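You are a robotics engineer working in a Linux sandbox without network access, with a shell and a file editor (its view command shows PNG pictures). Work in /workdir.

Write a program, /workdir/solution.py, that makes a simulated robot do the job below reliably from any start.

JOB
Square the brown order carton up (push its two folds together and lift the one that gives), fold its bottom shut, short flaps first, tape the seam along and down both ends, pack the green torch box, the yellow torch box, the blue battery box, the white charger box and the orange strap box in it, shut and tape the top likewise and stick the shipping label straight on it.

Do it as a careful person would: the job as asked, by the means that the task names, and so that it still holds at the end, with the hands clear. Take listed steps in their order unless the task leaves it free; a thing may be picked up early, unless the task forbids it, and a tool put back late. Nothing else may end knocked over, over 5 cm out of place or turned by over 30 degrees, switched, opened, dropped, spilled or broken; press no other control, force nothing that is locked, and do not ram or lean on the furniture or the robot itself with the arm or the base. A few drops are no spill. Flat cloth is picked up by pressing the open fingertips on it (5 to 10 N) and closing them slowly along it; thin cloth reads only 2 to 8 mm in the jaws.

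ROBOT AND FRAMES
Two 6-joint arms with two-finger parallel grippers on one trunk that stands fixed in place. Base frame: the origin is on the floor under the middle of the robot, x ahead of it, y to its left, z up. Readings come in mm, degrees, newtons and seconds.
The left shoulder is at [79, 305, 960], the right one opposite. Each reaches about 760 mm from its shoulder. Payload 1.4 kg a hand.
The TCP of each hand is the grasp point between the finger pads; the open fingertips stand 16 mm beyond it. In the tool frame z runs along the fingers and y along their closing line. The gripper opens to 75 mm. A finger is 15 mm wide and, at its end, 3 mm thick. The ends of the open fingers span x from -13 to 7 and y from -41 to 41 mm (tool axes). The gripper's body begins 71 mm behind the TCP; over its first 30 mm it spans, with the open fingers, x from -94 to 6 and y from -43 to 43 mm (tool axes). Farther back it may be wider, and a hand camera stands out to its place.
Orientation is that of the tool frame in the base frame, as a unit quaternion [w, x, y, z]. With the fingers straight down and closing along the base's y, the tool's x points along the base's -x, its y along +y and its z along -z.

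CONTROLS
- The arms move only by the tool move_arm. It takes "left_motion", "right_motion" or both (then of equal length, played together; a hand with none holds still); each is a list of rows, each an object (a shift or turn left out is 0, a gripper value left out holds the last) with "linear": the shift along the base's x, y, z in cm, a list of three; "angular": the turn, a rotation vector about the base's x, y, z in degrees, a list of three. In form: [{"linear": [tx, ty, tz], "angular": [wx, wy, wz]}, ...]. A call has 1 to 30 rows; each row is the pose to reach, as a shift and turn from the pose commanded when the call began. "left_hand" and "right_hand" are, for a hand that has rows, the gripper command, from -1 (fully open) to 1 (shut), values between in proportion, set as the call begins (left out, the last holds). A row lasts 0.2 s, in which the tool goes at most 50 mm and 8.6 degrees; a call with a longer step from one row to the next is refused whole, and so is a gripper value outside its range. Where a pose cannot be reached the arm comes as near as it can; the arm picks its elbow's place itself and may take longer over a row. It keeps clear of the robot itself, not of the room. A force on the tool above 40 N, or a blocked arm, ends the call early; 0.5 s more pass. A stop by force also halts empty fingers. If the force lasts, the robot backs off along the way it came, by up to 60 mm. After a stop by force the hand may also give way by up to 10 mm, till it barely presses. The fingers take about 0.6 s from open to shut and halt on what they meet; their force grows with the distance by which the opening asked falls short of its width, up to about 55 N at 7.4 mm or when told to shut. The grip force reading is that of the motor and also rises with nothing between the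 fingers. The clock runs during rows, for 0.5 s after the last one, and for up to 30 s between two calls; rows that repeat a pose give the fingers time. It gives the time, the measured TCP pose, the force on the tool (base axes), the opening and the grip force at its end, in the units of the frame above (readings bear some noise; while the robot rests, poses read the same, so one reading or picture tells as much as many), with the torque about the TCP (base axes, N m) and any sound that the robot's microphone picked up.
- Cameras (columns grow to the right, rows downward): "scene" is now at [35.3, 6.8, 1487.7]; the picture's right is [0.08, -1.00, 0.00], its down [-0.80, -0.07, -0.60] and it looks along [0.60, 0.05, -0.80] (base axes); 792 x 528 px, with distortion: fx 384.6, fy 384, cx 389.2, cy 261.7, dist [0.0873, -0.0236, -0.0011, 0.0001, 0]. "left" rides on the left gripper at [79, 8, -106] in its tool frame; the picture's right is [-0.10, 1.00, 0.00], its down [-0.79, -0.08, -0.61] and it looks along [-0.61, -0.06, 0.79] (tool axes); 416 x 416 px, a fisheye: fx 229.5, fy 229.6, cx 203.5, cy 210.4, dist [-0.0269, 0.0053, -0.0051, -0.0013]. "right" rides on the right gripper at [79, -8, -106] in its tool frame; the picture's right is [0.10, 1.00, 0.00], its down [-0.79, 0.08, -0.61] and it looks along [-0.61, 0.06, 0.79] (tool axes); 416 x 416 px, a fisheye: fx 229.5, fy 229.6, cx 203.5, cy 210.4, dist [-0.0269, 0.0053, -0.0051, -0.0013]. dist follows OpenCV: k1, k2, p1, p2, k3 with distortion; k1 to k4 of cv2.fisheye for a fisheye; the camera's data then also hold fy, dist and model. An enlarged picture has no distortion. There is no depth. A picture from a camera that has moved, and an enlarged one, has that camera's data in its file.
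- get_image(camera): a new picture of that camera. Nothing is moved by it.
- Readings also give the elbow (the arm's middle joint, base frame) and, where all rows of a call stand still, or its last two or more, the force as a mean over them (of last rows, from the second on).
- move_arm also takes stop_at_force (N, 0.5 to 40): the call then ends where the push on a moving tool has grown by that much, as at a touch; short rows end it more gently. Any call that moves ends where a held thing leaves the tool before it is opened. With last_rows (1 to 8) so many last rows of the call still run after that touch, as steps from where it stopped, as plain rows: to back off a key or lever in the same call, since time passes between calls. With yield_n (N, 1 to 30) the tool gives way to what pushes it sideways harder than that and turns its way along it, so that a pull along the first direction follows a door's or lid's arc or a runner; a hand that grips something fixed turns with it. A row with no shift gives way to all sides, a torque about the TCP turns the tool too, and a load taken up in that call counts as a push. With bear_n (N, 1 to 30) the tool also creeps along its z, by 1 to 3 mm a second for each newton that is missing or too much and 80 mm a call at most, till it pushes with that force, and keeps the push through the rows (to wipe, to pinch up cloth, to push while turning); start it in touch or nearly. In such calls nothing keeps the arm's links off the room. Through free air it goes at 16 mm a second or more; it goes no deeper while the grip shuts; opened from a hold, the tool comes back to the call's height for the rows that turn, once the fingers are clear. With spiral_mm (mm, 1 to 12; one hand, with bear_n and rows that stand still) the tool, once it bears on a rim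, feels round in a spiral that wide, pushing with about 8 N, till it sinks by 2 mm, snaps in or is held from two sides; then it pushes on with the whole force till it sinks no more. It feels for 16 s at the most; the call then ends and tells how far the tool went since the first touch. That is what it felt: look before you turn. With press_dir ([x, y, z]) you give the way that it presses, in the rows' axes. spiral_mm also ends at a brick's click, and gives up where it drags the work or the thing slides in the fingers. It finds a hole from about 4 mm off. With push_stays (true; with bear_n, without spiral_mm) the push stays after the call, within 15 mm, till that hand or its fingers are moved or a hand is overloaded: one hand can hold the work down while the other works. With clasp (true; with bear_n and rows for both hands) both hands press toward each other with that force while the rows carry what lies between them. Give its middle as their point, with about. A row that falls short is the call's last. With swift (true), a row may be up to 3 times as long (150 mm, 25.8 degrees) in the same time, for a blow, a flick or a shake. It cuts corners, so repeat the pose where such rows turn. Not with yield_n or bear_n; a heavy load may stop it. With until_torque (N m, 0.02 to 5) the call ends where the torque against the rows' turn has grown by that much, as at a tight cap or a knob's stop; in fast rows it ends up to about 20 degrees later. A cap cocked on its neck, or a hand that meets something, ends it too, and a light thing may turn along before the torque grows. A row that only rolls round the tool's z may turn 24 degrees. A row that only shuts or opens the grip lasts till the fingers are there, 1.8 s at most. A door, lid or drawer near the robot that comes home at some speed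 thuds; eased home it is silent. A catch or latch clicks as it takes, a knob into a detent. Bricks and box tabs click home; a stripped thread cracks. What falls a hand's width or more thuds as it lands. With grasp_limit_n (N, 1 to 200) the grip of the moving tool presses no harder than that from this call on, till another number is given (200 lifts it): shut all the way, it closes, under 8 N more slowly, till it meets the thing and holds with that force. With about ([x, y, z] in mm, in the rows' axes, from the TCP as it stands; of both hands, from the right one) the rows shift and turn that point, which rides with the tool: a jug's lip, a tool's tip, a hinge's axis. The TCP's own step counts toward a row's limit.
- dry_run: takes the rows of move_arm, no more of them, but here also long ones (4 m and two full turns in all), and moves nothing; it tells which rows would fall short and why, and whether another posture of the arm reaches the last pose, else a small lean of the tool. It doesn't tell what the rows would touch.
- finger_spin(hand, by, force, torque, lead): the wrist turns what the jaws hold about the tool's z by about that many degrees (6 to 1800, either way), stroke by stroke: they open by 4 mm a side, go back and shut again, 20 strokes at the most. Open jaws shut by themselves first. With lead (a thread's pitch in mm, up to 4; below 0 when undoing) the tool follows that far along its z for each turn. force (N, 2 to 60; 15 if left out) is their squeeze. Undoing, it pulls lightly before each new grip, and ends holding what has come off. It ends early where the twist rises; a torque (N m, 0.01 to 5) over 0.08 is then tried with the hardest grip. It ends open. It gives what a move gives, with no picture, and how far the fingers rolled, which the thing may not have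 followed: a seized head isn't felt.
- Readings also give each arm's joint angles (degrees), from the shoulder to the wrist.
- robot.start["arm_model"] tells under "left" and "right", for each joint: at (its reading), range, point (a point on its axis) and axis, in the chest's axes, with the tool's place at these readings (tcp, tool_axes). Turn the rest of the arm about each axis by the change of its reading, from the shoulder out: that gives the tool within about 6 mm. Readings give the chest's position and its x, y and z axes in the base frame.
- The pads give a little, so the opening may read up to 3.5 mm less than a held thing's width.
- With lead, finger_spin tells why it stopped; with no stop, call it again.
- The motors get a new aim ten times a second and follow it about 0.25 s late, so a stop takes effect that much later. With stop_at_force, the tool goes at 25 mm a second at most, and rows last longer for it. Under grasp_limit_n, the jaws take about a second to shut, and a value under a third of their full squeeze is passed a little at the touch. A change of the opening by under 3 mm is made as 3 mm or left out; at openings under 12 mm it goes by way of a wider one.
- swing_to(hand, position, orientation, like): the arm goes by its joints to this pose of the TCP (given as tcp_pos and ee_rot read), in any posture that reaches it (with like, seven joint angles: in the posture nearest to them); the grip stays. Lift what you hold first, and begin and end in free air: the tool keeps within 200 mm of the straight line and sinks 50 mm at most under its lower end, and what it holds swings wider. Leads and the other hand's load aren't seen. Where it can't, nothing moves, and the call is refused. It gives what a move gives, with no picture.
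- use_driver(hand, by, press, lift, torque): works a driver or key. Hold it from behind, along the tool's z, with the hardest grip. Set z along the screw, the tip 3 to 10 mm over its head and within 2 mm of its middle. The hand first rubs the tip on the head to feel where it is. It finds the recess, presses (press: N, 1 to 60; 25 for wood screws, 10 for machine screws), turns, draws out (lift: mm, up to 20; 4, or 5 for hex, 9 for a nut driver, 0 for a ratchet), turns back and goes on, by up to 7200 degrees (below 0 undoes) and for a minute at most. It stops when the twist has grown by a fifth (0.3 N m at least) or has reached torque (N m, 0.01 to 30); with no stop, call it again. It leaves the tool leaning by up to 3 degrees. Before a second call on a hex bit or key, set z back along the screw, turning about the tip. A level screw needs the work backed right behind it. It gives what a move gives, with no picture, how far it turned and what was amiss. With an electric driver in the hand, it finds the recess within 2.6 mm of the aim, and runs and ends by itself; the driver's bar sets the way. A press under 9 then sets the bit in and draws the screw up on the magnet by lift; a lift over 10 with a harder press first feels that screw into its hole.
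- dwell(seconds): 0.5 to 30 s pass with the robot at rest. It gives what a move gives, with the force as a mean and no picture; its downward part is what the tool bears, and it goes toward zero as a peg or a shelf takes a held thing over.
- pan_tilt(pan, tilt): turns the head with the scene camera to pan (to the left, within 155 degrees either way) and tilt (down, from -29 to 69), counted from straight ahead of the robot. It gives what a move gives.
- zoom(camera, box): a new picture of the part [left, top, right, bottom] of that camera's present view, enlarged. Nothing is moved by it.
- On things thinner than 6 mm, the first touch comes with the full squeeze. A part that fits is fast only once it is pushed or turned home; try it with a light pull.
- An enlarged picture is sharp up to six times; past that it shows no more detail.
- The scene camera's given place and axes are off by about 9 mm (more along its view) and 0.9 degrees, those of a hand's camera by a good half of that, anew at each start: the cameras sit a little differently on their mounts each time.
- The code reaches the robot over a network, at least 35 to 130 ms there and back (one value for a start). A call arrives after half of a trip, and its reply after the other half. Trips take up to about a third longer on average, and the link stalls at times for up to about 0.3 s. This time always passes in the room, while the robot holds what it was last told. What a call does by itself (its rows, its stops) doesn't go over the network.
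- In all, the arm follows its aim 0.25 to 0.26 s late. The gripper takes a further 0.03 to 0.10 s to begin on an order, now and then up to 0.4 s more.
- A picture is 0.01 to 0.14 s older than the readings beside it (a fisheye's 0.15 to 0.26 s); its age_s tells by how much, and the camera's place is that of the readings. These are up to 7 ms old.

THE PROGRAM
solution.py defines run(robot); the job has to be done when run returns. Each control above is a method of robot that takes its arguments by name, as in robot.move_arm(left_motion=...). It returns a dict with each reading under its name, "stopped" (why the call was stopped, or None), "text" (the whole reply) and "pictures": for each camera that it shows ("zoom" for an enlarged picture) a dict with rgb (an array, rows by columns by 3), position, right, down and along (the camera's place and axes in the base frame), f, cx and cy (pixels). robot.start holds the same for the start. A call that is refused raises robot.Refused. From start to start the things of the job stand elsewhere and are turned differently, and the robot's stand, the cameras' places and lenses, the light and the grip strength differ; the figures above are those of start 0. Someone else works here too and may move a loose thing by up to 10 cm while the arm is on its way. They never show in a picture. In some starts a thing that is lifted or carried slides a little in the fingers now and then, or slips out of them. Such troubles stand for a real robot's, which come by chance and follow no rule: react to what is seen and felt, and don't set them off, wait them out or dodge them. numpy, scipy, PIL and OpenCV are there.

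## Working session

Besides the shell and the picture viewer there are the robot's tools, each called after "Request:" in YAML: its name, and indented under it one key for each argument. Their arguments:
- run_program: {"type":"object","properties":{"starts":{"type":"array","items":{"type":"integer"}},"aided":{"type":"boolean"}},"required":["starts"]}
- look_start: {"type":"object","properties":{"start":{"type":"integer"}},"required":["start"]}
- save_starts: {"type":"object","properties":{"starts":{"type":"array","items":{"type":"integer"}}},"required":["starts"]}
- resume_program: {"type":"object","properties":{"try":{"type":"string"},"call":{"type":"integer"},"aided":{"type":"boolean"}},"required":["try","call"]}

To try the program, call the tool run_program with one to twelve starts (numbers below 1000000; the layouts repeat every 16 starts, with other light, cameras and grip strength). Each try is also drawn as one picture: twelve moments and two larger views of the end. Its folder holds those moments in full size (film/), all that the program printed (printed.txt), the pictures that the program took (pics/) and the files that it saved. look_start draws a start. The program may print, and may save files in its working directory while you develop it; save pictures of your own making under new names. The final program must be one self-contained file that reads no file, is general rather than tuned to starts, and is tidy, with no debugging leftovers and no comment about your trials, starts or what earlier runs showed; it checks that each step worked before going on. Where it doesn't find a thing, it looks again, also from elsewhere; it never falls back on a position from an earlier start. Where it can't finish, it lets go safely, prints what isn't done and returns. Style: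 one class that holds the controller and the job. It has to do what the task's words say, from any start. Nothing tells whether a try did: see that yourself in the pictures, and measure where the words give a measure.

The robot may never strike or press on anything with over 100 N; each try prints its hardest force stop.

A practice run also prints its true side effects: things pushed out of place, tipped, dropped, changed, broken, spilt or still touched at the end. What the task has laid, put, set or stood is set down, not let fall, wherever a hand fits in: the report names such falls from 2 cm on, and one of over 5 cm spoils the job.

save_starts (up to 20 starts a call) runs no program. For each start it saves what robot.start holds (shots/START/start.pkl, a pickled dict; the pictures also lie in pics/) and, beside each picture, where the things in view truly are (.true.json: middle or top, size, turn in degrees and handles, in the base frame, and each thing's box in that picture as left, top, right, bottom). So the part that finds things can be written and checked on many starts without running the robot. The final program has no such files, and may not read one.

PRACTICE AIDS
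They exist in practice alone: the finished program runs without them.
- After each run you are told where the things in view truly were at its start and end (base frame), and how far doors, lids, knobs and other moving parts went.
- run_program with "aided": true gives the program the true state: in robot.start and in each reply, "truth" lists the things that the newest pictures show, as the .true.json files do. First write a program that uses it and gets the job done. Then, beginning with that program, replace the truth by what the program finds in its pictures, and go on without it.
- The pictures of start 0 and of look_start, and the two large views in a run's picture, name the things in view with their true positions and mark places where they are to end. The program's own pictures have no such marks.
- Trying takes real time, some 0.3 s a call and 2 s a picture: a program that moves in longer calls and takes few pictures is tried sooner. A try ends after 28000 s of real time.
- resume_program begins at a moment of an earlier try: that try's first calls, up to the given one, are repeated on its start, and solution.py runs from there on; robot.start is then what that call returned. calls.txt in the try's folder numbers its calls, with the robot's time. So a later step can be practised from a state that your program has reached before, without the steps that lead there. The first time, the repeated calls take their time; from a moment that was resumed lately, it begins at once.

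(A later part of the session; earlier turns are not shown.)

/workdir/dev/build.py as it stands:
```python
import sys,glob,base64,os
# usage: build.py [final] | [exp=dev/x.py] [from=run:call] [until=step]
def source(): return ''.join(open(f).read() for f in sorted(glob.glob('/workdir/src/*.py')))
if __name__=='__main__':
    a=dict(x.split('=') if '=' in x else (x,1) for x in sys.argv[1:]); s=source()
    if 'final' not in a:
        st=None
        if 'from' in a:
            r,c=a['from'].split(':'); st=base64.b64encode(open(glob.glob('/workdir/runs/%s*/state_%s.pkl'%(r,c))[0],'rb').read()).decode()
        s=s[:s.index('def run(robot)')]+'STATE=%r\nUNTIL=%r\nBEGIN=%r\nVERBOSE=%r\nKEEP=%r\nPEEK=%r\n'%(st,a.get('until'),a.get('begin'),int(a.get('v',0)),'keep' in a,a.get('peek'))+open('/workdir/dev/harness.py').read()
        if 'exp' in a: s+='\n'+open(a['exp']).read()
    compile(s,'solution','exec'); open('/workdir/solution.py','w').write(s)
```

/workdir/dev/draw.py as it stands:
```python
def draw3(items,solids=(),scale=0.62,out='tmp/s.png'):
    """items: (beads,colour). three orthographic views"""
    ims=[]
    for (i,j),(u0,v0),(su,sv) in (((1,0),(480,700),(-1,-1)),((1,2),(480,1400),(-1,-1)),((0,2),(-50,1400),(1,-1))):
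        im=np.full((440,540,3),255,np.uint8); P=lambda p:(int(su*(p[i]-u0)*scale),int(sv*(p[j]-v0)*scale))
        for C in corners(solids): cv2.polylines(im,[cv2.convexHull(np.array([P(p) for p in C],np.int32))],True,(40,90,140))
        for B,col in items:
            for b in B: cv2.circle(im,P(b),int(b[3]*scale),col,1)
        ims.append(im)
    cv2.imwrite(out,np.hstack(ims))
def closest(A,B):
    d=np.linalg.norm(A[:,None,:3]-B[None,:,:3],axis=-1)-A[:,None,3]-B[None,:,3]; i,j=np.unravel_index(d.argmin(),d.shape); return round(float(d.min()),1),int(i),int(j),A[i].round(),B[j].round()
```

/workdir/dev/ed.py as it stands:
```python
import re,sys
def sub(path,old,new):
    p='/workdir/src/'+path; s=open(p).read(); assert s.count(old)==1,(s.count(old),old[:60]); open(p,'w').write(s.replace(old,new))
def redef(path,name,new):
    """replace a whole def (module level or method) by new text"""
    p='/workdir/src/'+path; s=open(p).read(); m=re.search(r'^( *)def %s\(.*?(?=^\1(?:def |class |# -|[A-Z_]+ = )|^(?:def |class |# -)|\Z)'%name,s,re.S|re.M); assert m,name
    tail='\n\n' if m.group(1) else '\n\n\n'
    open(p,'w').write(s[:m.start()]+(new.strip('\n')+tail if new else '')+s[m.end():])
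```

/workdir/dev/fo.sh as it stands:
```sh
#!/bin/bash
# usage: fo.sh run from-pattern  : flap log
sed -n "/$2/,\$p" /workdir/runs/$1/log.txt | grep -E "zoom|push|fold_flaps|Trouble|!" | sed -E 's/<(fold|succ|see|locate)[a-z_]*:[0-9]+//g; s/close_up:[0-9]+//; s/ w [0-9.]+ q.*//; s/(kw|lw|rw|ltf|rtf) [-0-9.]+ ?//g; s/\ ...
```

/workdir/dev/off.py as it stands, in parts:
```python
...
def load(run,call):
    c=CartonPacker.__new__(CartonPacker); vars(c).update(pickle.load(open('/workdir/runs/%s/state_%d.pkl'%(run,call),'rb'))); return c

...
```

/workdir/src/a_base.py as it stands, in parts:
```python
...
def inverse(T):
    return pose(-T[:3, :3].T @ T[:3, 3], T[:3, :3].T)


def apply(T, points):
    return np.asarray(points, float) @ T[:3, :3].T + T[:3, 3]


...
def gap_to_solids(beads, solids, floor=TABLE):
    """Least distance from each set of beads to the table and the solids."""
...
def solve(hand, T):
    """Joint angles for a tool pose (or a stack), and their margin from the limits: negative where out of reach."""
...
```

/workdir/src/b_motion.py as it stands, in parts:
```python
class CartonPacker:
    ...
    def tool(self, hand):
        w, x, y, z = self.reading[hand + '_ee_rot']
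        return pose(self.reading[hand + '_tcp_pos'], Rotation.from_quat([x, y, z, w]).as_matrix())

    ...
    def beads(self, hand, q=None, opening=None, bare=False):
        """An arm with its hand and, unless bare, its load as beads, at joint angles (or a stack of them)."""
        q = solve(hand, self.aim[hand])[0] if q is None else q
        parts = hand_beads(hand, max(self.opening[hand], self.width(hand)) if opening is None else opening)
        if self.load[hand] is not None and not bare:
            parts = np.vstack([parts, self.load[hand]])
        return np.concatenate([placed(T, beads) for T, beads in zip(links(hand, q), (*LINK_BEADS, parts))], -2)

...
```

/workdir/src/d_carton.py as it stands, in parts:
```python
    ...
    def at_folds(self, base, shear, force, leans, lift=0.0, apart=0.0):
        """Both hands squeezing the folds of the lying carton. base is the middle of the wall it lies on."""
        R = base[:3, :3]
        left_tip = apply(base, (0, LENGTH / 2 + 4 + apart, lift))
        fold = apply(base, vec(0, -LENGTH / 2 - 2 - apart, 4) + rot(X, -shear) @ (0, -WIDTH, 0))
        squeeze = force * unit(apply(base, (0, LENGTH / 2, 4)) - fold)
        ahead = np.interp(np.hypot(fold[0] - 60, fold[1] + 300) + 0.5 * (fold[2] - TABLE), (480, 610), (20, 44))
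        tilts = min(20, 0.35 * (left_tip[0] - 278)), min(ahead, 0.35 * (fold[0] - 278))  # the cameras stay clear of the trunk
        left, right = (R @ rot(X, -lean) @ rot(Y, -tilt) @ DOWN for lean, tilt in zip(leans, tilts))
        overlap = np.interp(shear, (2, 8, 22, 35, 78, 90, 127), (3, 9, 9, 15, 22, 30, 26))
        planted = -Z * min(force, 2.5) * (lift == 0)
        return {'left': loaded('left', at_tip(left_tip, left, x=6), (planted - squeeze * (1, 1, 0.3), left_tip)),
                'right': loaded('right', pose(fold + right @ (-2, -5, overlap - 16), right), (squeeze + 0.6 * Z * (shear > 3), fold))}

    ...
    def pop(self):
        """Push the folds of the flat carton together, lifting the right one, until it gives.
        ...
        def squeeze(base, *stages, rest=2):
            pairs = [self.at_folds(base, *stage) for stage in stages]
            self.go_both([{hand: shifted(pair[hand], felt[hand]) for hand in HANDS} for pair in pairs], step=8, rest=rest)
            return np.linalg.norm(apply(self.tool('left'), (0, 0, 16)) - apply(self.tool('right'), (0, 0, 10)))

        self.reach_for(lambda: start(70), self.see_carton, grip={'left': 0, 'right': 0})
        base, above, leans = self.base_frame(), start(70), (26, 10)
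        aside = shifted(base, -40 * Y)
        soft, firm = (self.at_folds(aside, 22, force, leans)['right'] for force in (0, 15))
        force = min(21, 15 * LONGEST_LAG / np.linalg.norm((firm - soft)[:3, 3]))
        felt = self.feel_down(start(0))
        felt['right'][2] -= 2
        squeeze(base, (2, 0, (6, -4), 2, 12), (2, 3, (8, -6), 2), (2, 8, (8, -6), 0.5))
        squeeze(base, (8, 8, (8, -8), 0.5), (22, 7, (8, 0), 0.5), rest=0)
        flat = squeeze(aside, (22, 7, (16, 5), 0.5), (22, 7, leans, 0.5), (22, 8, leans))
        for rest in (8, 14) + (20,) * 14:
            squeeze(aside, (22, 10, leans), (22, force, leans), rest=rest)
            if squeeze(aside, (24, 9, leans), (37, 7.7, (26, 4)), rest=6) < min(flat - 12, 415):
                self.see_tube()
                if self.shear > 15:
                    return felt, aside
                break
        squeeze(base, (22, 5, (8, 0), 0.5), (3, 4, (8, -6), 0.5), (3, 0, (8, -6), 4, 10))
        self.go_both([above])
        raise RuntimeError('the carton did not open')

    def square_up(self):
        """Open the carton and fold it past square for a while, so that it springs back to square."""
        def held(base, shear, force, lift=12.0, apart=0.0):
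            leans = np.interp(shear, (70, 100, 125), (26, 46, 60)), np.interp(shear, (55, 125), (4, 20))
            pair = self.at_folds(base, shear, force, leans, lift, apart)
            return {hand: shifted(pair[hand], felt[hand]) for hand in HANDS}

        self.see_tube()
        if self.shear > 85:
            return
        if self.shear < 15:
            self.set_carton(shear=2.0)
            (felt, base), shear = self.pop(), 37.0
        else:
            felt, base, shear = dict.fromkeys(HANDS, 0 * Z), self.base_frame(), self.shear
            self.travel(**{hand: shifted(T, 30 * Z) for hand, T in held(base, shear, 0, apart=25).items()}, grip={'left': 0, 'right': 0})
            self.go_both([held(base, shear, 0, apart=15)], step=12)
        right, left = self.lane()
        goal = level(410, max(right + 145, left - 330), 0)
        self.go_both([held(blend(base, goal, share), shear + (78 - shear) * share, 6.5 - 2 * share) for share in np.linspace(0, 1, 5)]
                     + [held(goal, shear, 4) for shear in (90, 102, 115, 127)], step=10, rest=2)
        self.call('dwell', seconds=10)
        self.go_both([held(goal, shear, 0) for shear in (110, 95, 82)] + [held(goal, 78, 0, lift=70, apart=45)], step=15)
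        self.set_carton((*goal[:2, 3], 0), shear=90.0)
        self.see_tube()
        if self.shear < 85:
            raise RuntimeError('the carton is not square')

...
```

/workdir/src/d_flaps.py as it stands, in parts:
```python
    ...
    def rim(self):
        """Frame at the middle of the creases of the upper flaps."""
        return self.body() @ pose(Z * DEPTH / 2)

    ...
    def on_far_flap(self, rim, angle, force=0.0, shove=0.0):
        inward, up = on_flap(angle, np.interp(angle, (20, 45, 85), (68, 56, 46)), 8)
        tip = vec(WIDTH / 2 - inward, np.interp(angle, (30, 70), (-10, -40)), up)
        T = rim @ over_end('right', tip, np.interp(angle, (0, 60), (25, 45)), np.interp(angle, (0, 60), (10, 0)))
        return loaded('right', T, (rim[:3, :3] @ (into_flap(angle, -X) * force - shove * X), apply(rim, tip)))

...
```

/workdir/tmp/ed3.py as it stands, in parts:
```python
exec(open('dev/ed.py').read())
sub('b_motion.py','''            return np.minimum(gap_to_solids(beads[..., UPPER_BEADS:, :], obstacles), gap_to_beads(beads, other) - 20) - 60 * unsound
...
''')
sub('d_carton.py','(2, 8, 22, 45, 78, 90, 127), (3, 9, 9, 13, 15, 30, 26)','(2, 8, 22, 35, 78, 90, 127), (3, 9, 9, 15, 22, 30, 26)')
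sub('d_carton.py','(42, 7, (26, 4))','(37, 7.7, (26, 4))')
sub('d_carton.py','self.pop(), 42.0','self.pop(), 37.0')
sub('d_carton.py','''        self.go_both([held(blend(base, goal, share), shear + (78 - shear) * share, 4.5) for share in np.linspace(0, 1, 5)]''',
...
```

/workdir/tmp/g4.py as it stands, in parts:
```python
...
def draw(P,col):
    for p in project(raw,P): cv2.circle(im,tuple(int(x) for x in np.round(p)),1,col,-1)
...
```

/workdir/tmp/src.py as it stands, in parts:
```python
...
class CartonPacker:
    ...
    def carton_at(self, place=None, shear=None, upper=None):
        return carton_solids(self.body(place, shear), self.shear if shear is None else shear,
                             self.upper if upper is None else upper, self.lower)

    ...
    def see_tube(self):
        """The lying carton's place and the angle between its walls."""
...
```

```bash
cd /workdir && cat > tmp/ed4.py <<'EOF'
exec(open('dev/ed.py').read())
sub('d_carton.py','(2, 8, 22, 35, 78, 90, 127), (3, 9, 9, 15, 22, 30, 26)','(2, 8, 22, 45, 78, 90, 127), (3, 9, 9, 13, 19, 28, 26)')
sub('d_carton.py','self.pop(), 37.0','self.pop(), 42.0')
sub('d_carton.py','''        squeeze(base, (2, 0, (6, -4), 2, 12), (2, 3, (8, -6), 2), (2, 8, (8, -6), 0.5))
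''','''        flat = squeeze(base, (2, 0, (6, -4), 2, 12), (2, 3, (8, -6), 2), (2, 8, (8, -6), 0.5))
''')
sub('d_carton.py','''        flat = squeeze(aside, (22, 7, (16, 5), 0.5)''','''        squeeze(aside, (22, 7, (16, 5), 0.5)''')
sub('d_carton.py','''            if squeeze(aside, (24, 9, leans), (37, 7.7, (26, 4)), rest=6) < min(flat - 12, 415):
                self.see_tube()
                if self.shear > 15:
                    return felt, aside
                break
''','''            shorter = flat - squeeze(aside, (24, 9, leans), (42, 7, (26, 6)), rest=6)
            if shorter > 5:
                self.see_tube()
                if self.shear > 22:
                    return felt, aside
            if shorter > 20:
                break
''')
sub('d_carton.py','np.interp(shear, (55, 125), (4, 20))','np.interp(shear, (42, 85, 125), (6, 24, 28))')
sub('d_carton.py','6.5 - 2 * share','6 - 1.5 * share')
EOF
python3 tmp/ed4.py; cat tmp/p3.py; grep -h "see_tube" runs/13[0-7]*/log.txt | grep -v err | awk '{print $(NF-1)}' | sort -n | tr '\n' ' '
```

```text
exec(open('dev/layouts.py').read())
def one(s):
    c=Ideal(s); c.set_gun(c.ready_place()); n=[0]
    def tube():
        n[0]+=1
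        if n[0]>1: c.shear=40. if n[0]==2 else 90.
    c.see_tube=tube; c.skip=('order board','tools board')
    _a=c.at_folds; c.at_folds=lambda b,sh,f,*a,**k:_a(b,sh,f*(f in(0,15))+0.001,*a,**k) if PHYS else _a(b,sh,f,*a,**k)
    c.feel_down=lambda p:(c.go(**p),{h:0*Z for h in HANDS})[1]
    attempt(c,c.square_up); return '%d %s'%(s,c.report(14))
from multiprocessing import Pool
for PHYS in (1,):
    for o in Pool(2).imap(one,range(16)): print(o,flush=True)
0), 0), 0), 0), 0), 0), 0), 0), 0), 0), 0), 0), rbf rbf rbf rbf rbf rbf rbf rw rw rw rw rw rw rw rw 2.0 2.0 2.0 2.0 2.0 2.0 2.0 2.0 2.0 2.0 2.0 28.6 29.2 29.3 33.8 34.2 34.6 35.1 74.7 
```

```bash
cd /workdir && python3 tmp/p3.py | sed -E 's/(pop|<lambda>):[0-9]+: [^;]*;? ?//g' | cut -c1-170; bash dev/fo.sh 137_start18 'STEP 4' | sed -n '1,60p' | grep -vE "^#(8|9)[0-9] " | cut -c1-120 | head -44
```

```text
0 
1 
2 square_up:1180: green=11
3 
4 
5 
6 
7 
8 
9 
10 
11 
12 
13 
14 
15 
#100 fold_short_flaps:1388 l p 325.2 132. 933.9 lag -14.6 6.3 -27.3 F -0.1 -0.8 5.8
#100 fold_short_flaps:1388 r p 386.2 -44.6 930. lag -5.2 -13.6 -21. F 0.9 0.2 5.5
#101 fold_short_flaps:1390 l p 316.8 130.9 929.6 lag -25.6 2.8 -26.8 F 2.2 1.2 5.5
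#101 fold_short_flaps:1390 r p 406.3 -44.3 932.4 lag -2.6 -12.4 -18.2 F 2.7 0.8 2.9
#102 fold_short_flaps:1390 l p 327. 132.8 929.9 lag 3.1 10.6 -17.7 F -1.2 -0.5 4.1
#102 fold_short_flaps:1390 r p 361.8 -48.2 923.4 lag -3.1 -11.6 -17.4 F 0. 1.3 3.3
#103 fold_short_flaps:1390 l p 323.4 131.6 929.3 lag -12.8 6.6 -22.5 F 0. -1.1 3.4
#103 fold_short_flaps:1390 r p 380.4 -46.3 923.5 lag 0.8 -11.7 -14.3 F 0.2 1.2 1.8
#104 fold_flaps:1401 r p 453.3 -42.3 928.3 lag -2.5 -9.4 -22.5 F -0.3 0.6 3.6
#105 fold_flaps:1403 l p 372.1 123.7 949.1 lag -5.4 21.6 -44.6 F -3.6 -2.2 6. 
#106 grip:734 l p 373.5 123.4 949.9 lag -6.9 21.9 -45.5 F -2.8 -2.2 6.7
#107 zoom 352 32 884 -82 93 kbf -1.3 fbf 52.3 lbf 100.4 rbf 108.1 
#108 fold_flaps:1408 r p 459. -37.3 951. lag -3.8 -0.1 2.3 F 4. 0.4 -0.1
#109 fold_far_flap:1337 r p 584.5 15.2 1010.2 lag -23.3 21.2 -11.2 F -2.4 -5.2 0.4
#110 push:1313 r p 521.7 4.8 991.5 lag -44.2 28.4 -0.6 F 6.5 -7.5 1.4
#111 zoom 342 35 889 -83 91 kbf 27 fbf 56.9 lbf 102.9 rbf 89.1 
#112 push:1313 r p 509.5 1.3 984. lag -49.2 22.6 -11.9 F 7.7 -6.6 3. 
#113 zoom 340 35 888 -84 91 kbf 31.4 fbf 56.9 lbf 102.1 rbf 89.1 
#114 ! push:1313 stopped in row 4 left hand: the held thing left the tool; the commanded pose is now the measured one
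#117 push:1313 r p 496. 3.2 976.4 lag -44.9 4. -19.4 F 6.4 -0.3 4.4
#118 zoom 325 33 882 -88 91 kbf 23.4 fbf 55.7 lbf 97.8 rbf 89 
#119 push:1313 r p 488.6 2.4 975.4 lag -66.9 -0.8 -16.4 F 11.1 0.4 2.2
#120 zoom 325 33 882 -88 91 kbf 31.2 fbf 55.7 lbf 97.9 rbf 89 
#121 push:1313 r p 487.7 2.2 974.8 lag -72.6 -11.6 -27.3 F 10.3 0.8 3.2
#122 zoom 325 33 882 -88 91 kbf 31.2 fbf 55.7 lbf 97.9 rbf 89 
#123 push:1313 r p 487.3 2.3 974.5 lag -78.1 -14.2 -30.2 F 9.2 1.9 3.2
#124 zoom 325 33 882 -88 91 kbf 31.2 fbf 55.7 lbf 97.9 rbf 89 
#125 push:1313 r p 487. 2.1 974.3 lag -84.3 -15.2 -31.4 F 9.9 1.9 2.3
#126 zoom 324 33 882 -88 91 kbf 31.4 fbf 55.8 lbf 97.9 rbf 89 
#127 push:1313 r p 485.1 1.9 973.9 lag -88.9 -17.1 -32.4 F 8.7 1.6 3.4
#128 zoom 324 33 882 -88 91 kbf 33.8 fbf 55.8 lbf 97.9 rbf 89 
#129 push:1313 r p 483.1 2.2 972.3 lag -92.1 -20.9 -35.9 F 9.3 1.8 4.4
#130 zoom 324 33 882 -88 91 kbf 37.5 fbf 55.8 lbf 97.9 rbf 89 
#130 Trouble a long flap does not go down fold_long_flap:1325
#138 zoom 234 208 875 -123 89 kbf 18 fbf 37 lbf 87.4 
#139 ! travel:827<reach_for:1116 "left hand out of reach approached as far as the arm can: row 8 row 8: the arm would me
#140 ! travel:827<reach_for:1116 "left hand out of reach approached as far as the arm can: row 1 row 1: the arm would me
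#142 Trouble an arm cannot go where it should travel:827<reach_for:1116<carry_carton:1234<slide_carton:1252
#148 ! travel:827<reach_for:1116 "left hand out of reach approached as far as the arm can: row 8 row 8: the arm would me
#150 Trouble an arm cannot go where it should travel:827<reach_for:1116<carry_carton:1234<slide_carton:1252
#156 ! travel:827<reach_for:1116 "left hand out of reach approached as far as the arm can: row 8 row 8: the arm would me
#158 Trouble an arm cannot go where it should travel:827<reach_for:1116<carry_carton:1234<slide_carton:1252
```

```bash
cd /workdir && python3 dev/picn.py 3 520 crop=130,0,660,420 137_start18:107,111,113,118,120,130 2>&1 | tail -2; sed -n '/^#9[4-9] /p' runs/137_start18/log.txt | grep -E "see_|zoom" | cut -c1-150; bash dev/fo.sh 136_start18 'fold_flaps:14' | head -22
```

```text
#94 zoom close_up:872<locate:925 (([327.0, 36.0, 879.0], -84.0, 90), 'kbf -1.5 kw 89.8 fbf -1.4 ftf -0.1 lbf 0 lw 90.2 rbf -0 rw 90.2')
#94 see_carton [421.5  44.2   5.3] 90.0 ('err', array([ 3.5, -1.3, -0.8]), -0.1, 90.2)
#97 zoom close_up:872<locate:925 (([327.0, 36.0, 879.0], -84.0, 90), 'kbf -1.5 fbf -1.4 lbf 0 ltf 0 lw 90.2 rbf -0 rtf -0 rw 90.2')
#97 see_carton [421.   45.2   5.3] 90.6 ('err', array([ 3. , -0.3, -0.8]), -0.1, 90.2)
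#99 zoom close_up:872<locate:925 (([327.0, 37.0, 879.0], -84.0, 90), 'kbf -1.5 kw 89.9 fbf -1.4 lbf 40.9 lw 90.1 rbf 38.6 rtf -0 rw 90.1')
#99 see_carton [421.4  45.2   5.4] 89.2 ('err', array([ 2.9, -0.8, -0.8]), -0.3, 90.1)
#108 fold_flaps:1402 r p 454.3 -32.1 953.5 lag -1. -2.5 -0.2 F 2. -0.2 0.7
#109 fold_far_flap:1331 r p 580.6 10.4 1010.7 lag -21.5 25.5 -11.7 F -0.5 -6.8 2.2
#110 push:1307 r p 502.9 27.1 996.4 lag -28. 7.4 -6.8 F 2.2 -2.7 0.1
#111 zoom 344 38 888 -86 93 kbf 31.2 fbf 54.7 lbf 101.5 rbf 89 
#112 push:1307 r p 497.9 22.1 992.1 lag -38.4 -14.8 -33.7 F 2.4 0.5 3.1
#113 zoom 341 38 886 -87 93 kbf 30.6 fbf 53.9 lbf 100 rbf 88.9 
#114 push:1307 r p 493.3 22. 990.1 lag -46.2 -17.1 -34.7 F 6. 2.4 4.9
#115 zoom 341 38 885 -87 93 kbf 35.5 fbf 53.9 lbf 100 rbf 88.9 
#116 push:1307 r p 488.5 20.8 986.5 lag -47.6 -21.9 -37.6 F 6.8 4.1 4.9
#117 zoom 341 38 885 -87 93 kbf 42.3 fbf 53.8 lbf 99.9 rbf 88.9 
#118 push:1307 r p 479.7 19.1 976.5 lag -42.8 -27.5 -36.6 F 4.7 3.5 4.6
#119 zoom 341 38 885 -87 93 kbf 57.6 fbf 53.8 lbf 99.9 rbf 88.9 
#120 push:1307 r p 466.3 1.6 947.9 lag -19. -24.3 -31. F 2. 2.3 5.2
#121 zoom 341 38 885 -87 93 kbf 90.1 ktf 12.7 fbf 53.8 lbf 99.8 rbf 89.9 
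#122 push:1307 r p 469.6 1.1 945.4 lag -9.9 -31.2 -51.3 F -0.1 2.1 9.2
#123 zoom 343 38 884 -87 93 kbf 90.3 ktf 14.7 fbf 53.9 lbf 99.8 rbf 90 
#124 zoom 343 38 884 -87 93 kbf 90.3 ktf 14.7 fbf 53.9 lbf 99.8 rbf 90 
#125 fold_flaps:1404 l p 343. 139. 958.1 lag -2.3 -1.7 1. F 0.4 0.7 -0.9
#126 fold_flaps:1406 l p 386.2 108.6 1003.1 lag 0.8 0.4 -0.6 F -4.1 -0.3 -2.7
#127 push:1307 l p 419.2 112.5 985.5 lag 21.9 8.7 -2.1 F -2.2 0.2 1.8
#128 zoom 344 40 880 -87 92 kbf 90.3 ktf 16.7 fbf 47.1 lbf 90 rbf 90 
#129 push:1307 l p 427.4 113.1 968.6 lag 7.4 10.7 -20.4 F -2. 0.2 5.8
```

View /workdir/tmp/s.png

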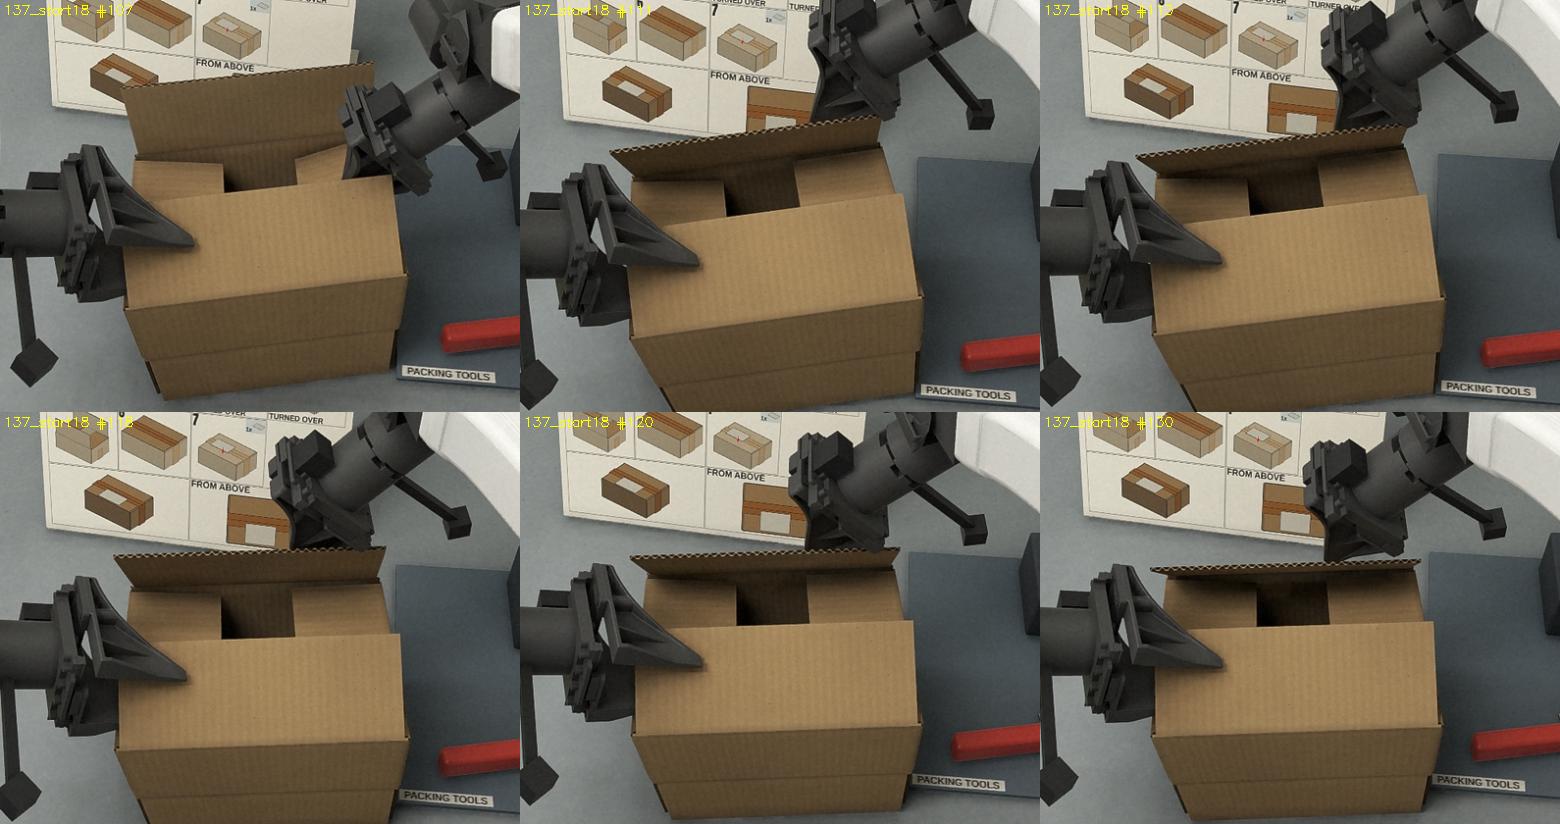

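```bash
cd /workdir && cat > tmp/a8.py <<'EOF'
exec(open('dev/off.py').read()); exec(open('dev/draw.py').read())
for run,calls in (('137_start18',(109,110,112,119)),):
  for call in calls:
    c=load(run,call); rim=c.rim()
    q,m=solve('right',c.aim['right']); qa,_=solve('right',c.tool('right'))
    print(call,c.place,'cmd q',q.round(),round(float(m)),'act',qa.round(),'tip in rim',apply(inverse(rim)@c.tool('right'),(5,0,16)).round(),'dir',(inverse(rim)@c.tool('right'))[:3,2],'cmd dir',(inverse(rim)@c.aim['right'])[:3,2])
c=load('137_start18',109); sol=c.carton_at(upper=(52,-1.3,100,100))
T=c.on_far_flap(c.rim(),-20); print(solve('right',T),T[:3,3],c.aim['right'][:3,3])
B=c.beads('right',solve('right',c.aim['right'])[0],0); A=c.beads('right',solve('right',c.tool('right'))[0],0)
for X_ in (B,A):
    g=[(round(float(gap_to_solids(b[None],sol,0))),i) for i,b in enumerate(X_)]; print(sorted(g)[:4],[apply(inverse(c.tool('right')),X_[i,:3]).round() for _,i in sorted(g)[:2]], 'card',gap_to_solids(X_,c.solids['card'],0))
draw3([(B,(0,0,255)),(A,(0,160,0))],sol+c.solids['card'])
EOF
python3 tmp/a8.py; for r in 137_start24 137_start26 136_start16 136_start31; do grep -E "fold_far_flap:[0-9]+<fold_flaps" runs/$r/log.txt | grep " r p" | sed -E 's/  +/ /g' | cut -c1-170; done
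```

```text
109 [441.91  41.61   8.08] cmd q [ 22.  59.  28.  51.  34. -43.] 3 act [ 20.  58.  29.  49.  36. -44.] tip in rim [141. -34.  72.] dir [ 0.24  0.87 -0.42] cmd dir [ 0.16  0.89 -0.42]
110 [441.91  41.61   8.08] cmd q [ 26.  51.  40.  65.  36. -48.] 10 act [ 22.  50.  40.  61.  40. -51.] tip in rim [ 75. -37.  52.] dir [ 0.11  0.82 -0.57] cmd dir [-0.03  0.84 -0.53]
112 [437.75  42.79   8.62] cmd q [ 27.  53.  37.  75.  41. -55.] 7 act [ 24.  51.  38.  68.  45. -57.] tip in rim [ 66. -43.  43.] dir [ 0.08  0.76 -0.65] cmd dir [-0.08  0.77 -0.63]
119 [418.49  35.08   2.1 ] cmd q [ 28.  38.  65.  62.  45. -50.] 26 act [ 26.  38.  62.  51.  49. -53.] tip in rim [ 70. -27.  35.] dir [ 0.06  0.75 -0.66] cmd dir [-0.14  0.72 -0.68]
(array([ 22.3 ,  59.36,  28.25,  51.05,  34.25, -43.22]), np.float64(2.8830534345812335)) [562.48  36.31 998.96] [562.48  36.31 998.96]
[(-1, 53), (0, 57), (2, 45), (5, 56)] [array([ -8.,  30., -34.]), array([ -5.,  28., -12.])] card 222.2154575221844
[(15, 53), (17, 38), (19, 57), (24, 37)] [array([ -8.,  10., -55.]), array([-20.,  20., -80.])] card 220.914220733738
#143 fold_far_flap:1337<fold_flaps:1409 r p [ 575. -49.7 1003. ] lag [-25.4 25.2 -3.9] F [ 1.5 -5.4 1.2] w 0.0 q [ 14 42 60 35 37 -44]
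#412 fold_far_flap:1337<fold_flaps:1409 r p [576.2 -18.6 919.2] lag [-4.1 0.7 -8.7] F [ 0.1 -1.1 1. ] w 0.0 q [ 17 48 69 18 36 -40]
#116 fold_far_flap:1337<fold_flaps:1409 r p [ 568.7 26.1 1010.6] lag [ -4.7 1.1 -11.8] F [-1.6 -0.6 1.3] w 0.0 q [ 21 61 22 56 33 -47]
#382 fold_far_flap:1337<fold_flaps:1409 r p [577. 14.2 916.2] lag [ 0.2 1.5 -5.6] F [-1.5 -1. 0.1] w 0.0 q [ 20 52 62 19 37 -38]
#112 fold_far_flap:1331<fold_flaps:1403 r p [ 579.9 -44.7 1003.3] lag [-22.8 26.6 -4.3] F [ 1.6 -5.8 2.3] w 0.0 q [ 14 46 52 40 35 -46]
#172 fold_far_flap:1331<fold_flaps:1403 r p [ 546. -26. 1009.6] lag [ -3.5 2.1 -10.9] F [-0.7 -2. -0.1] w 0.0 q [ 18 33 76 21 41 -33]
```

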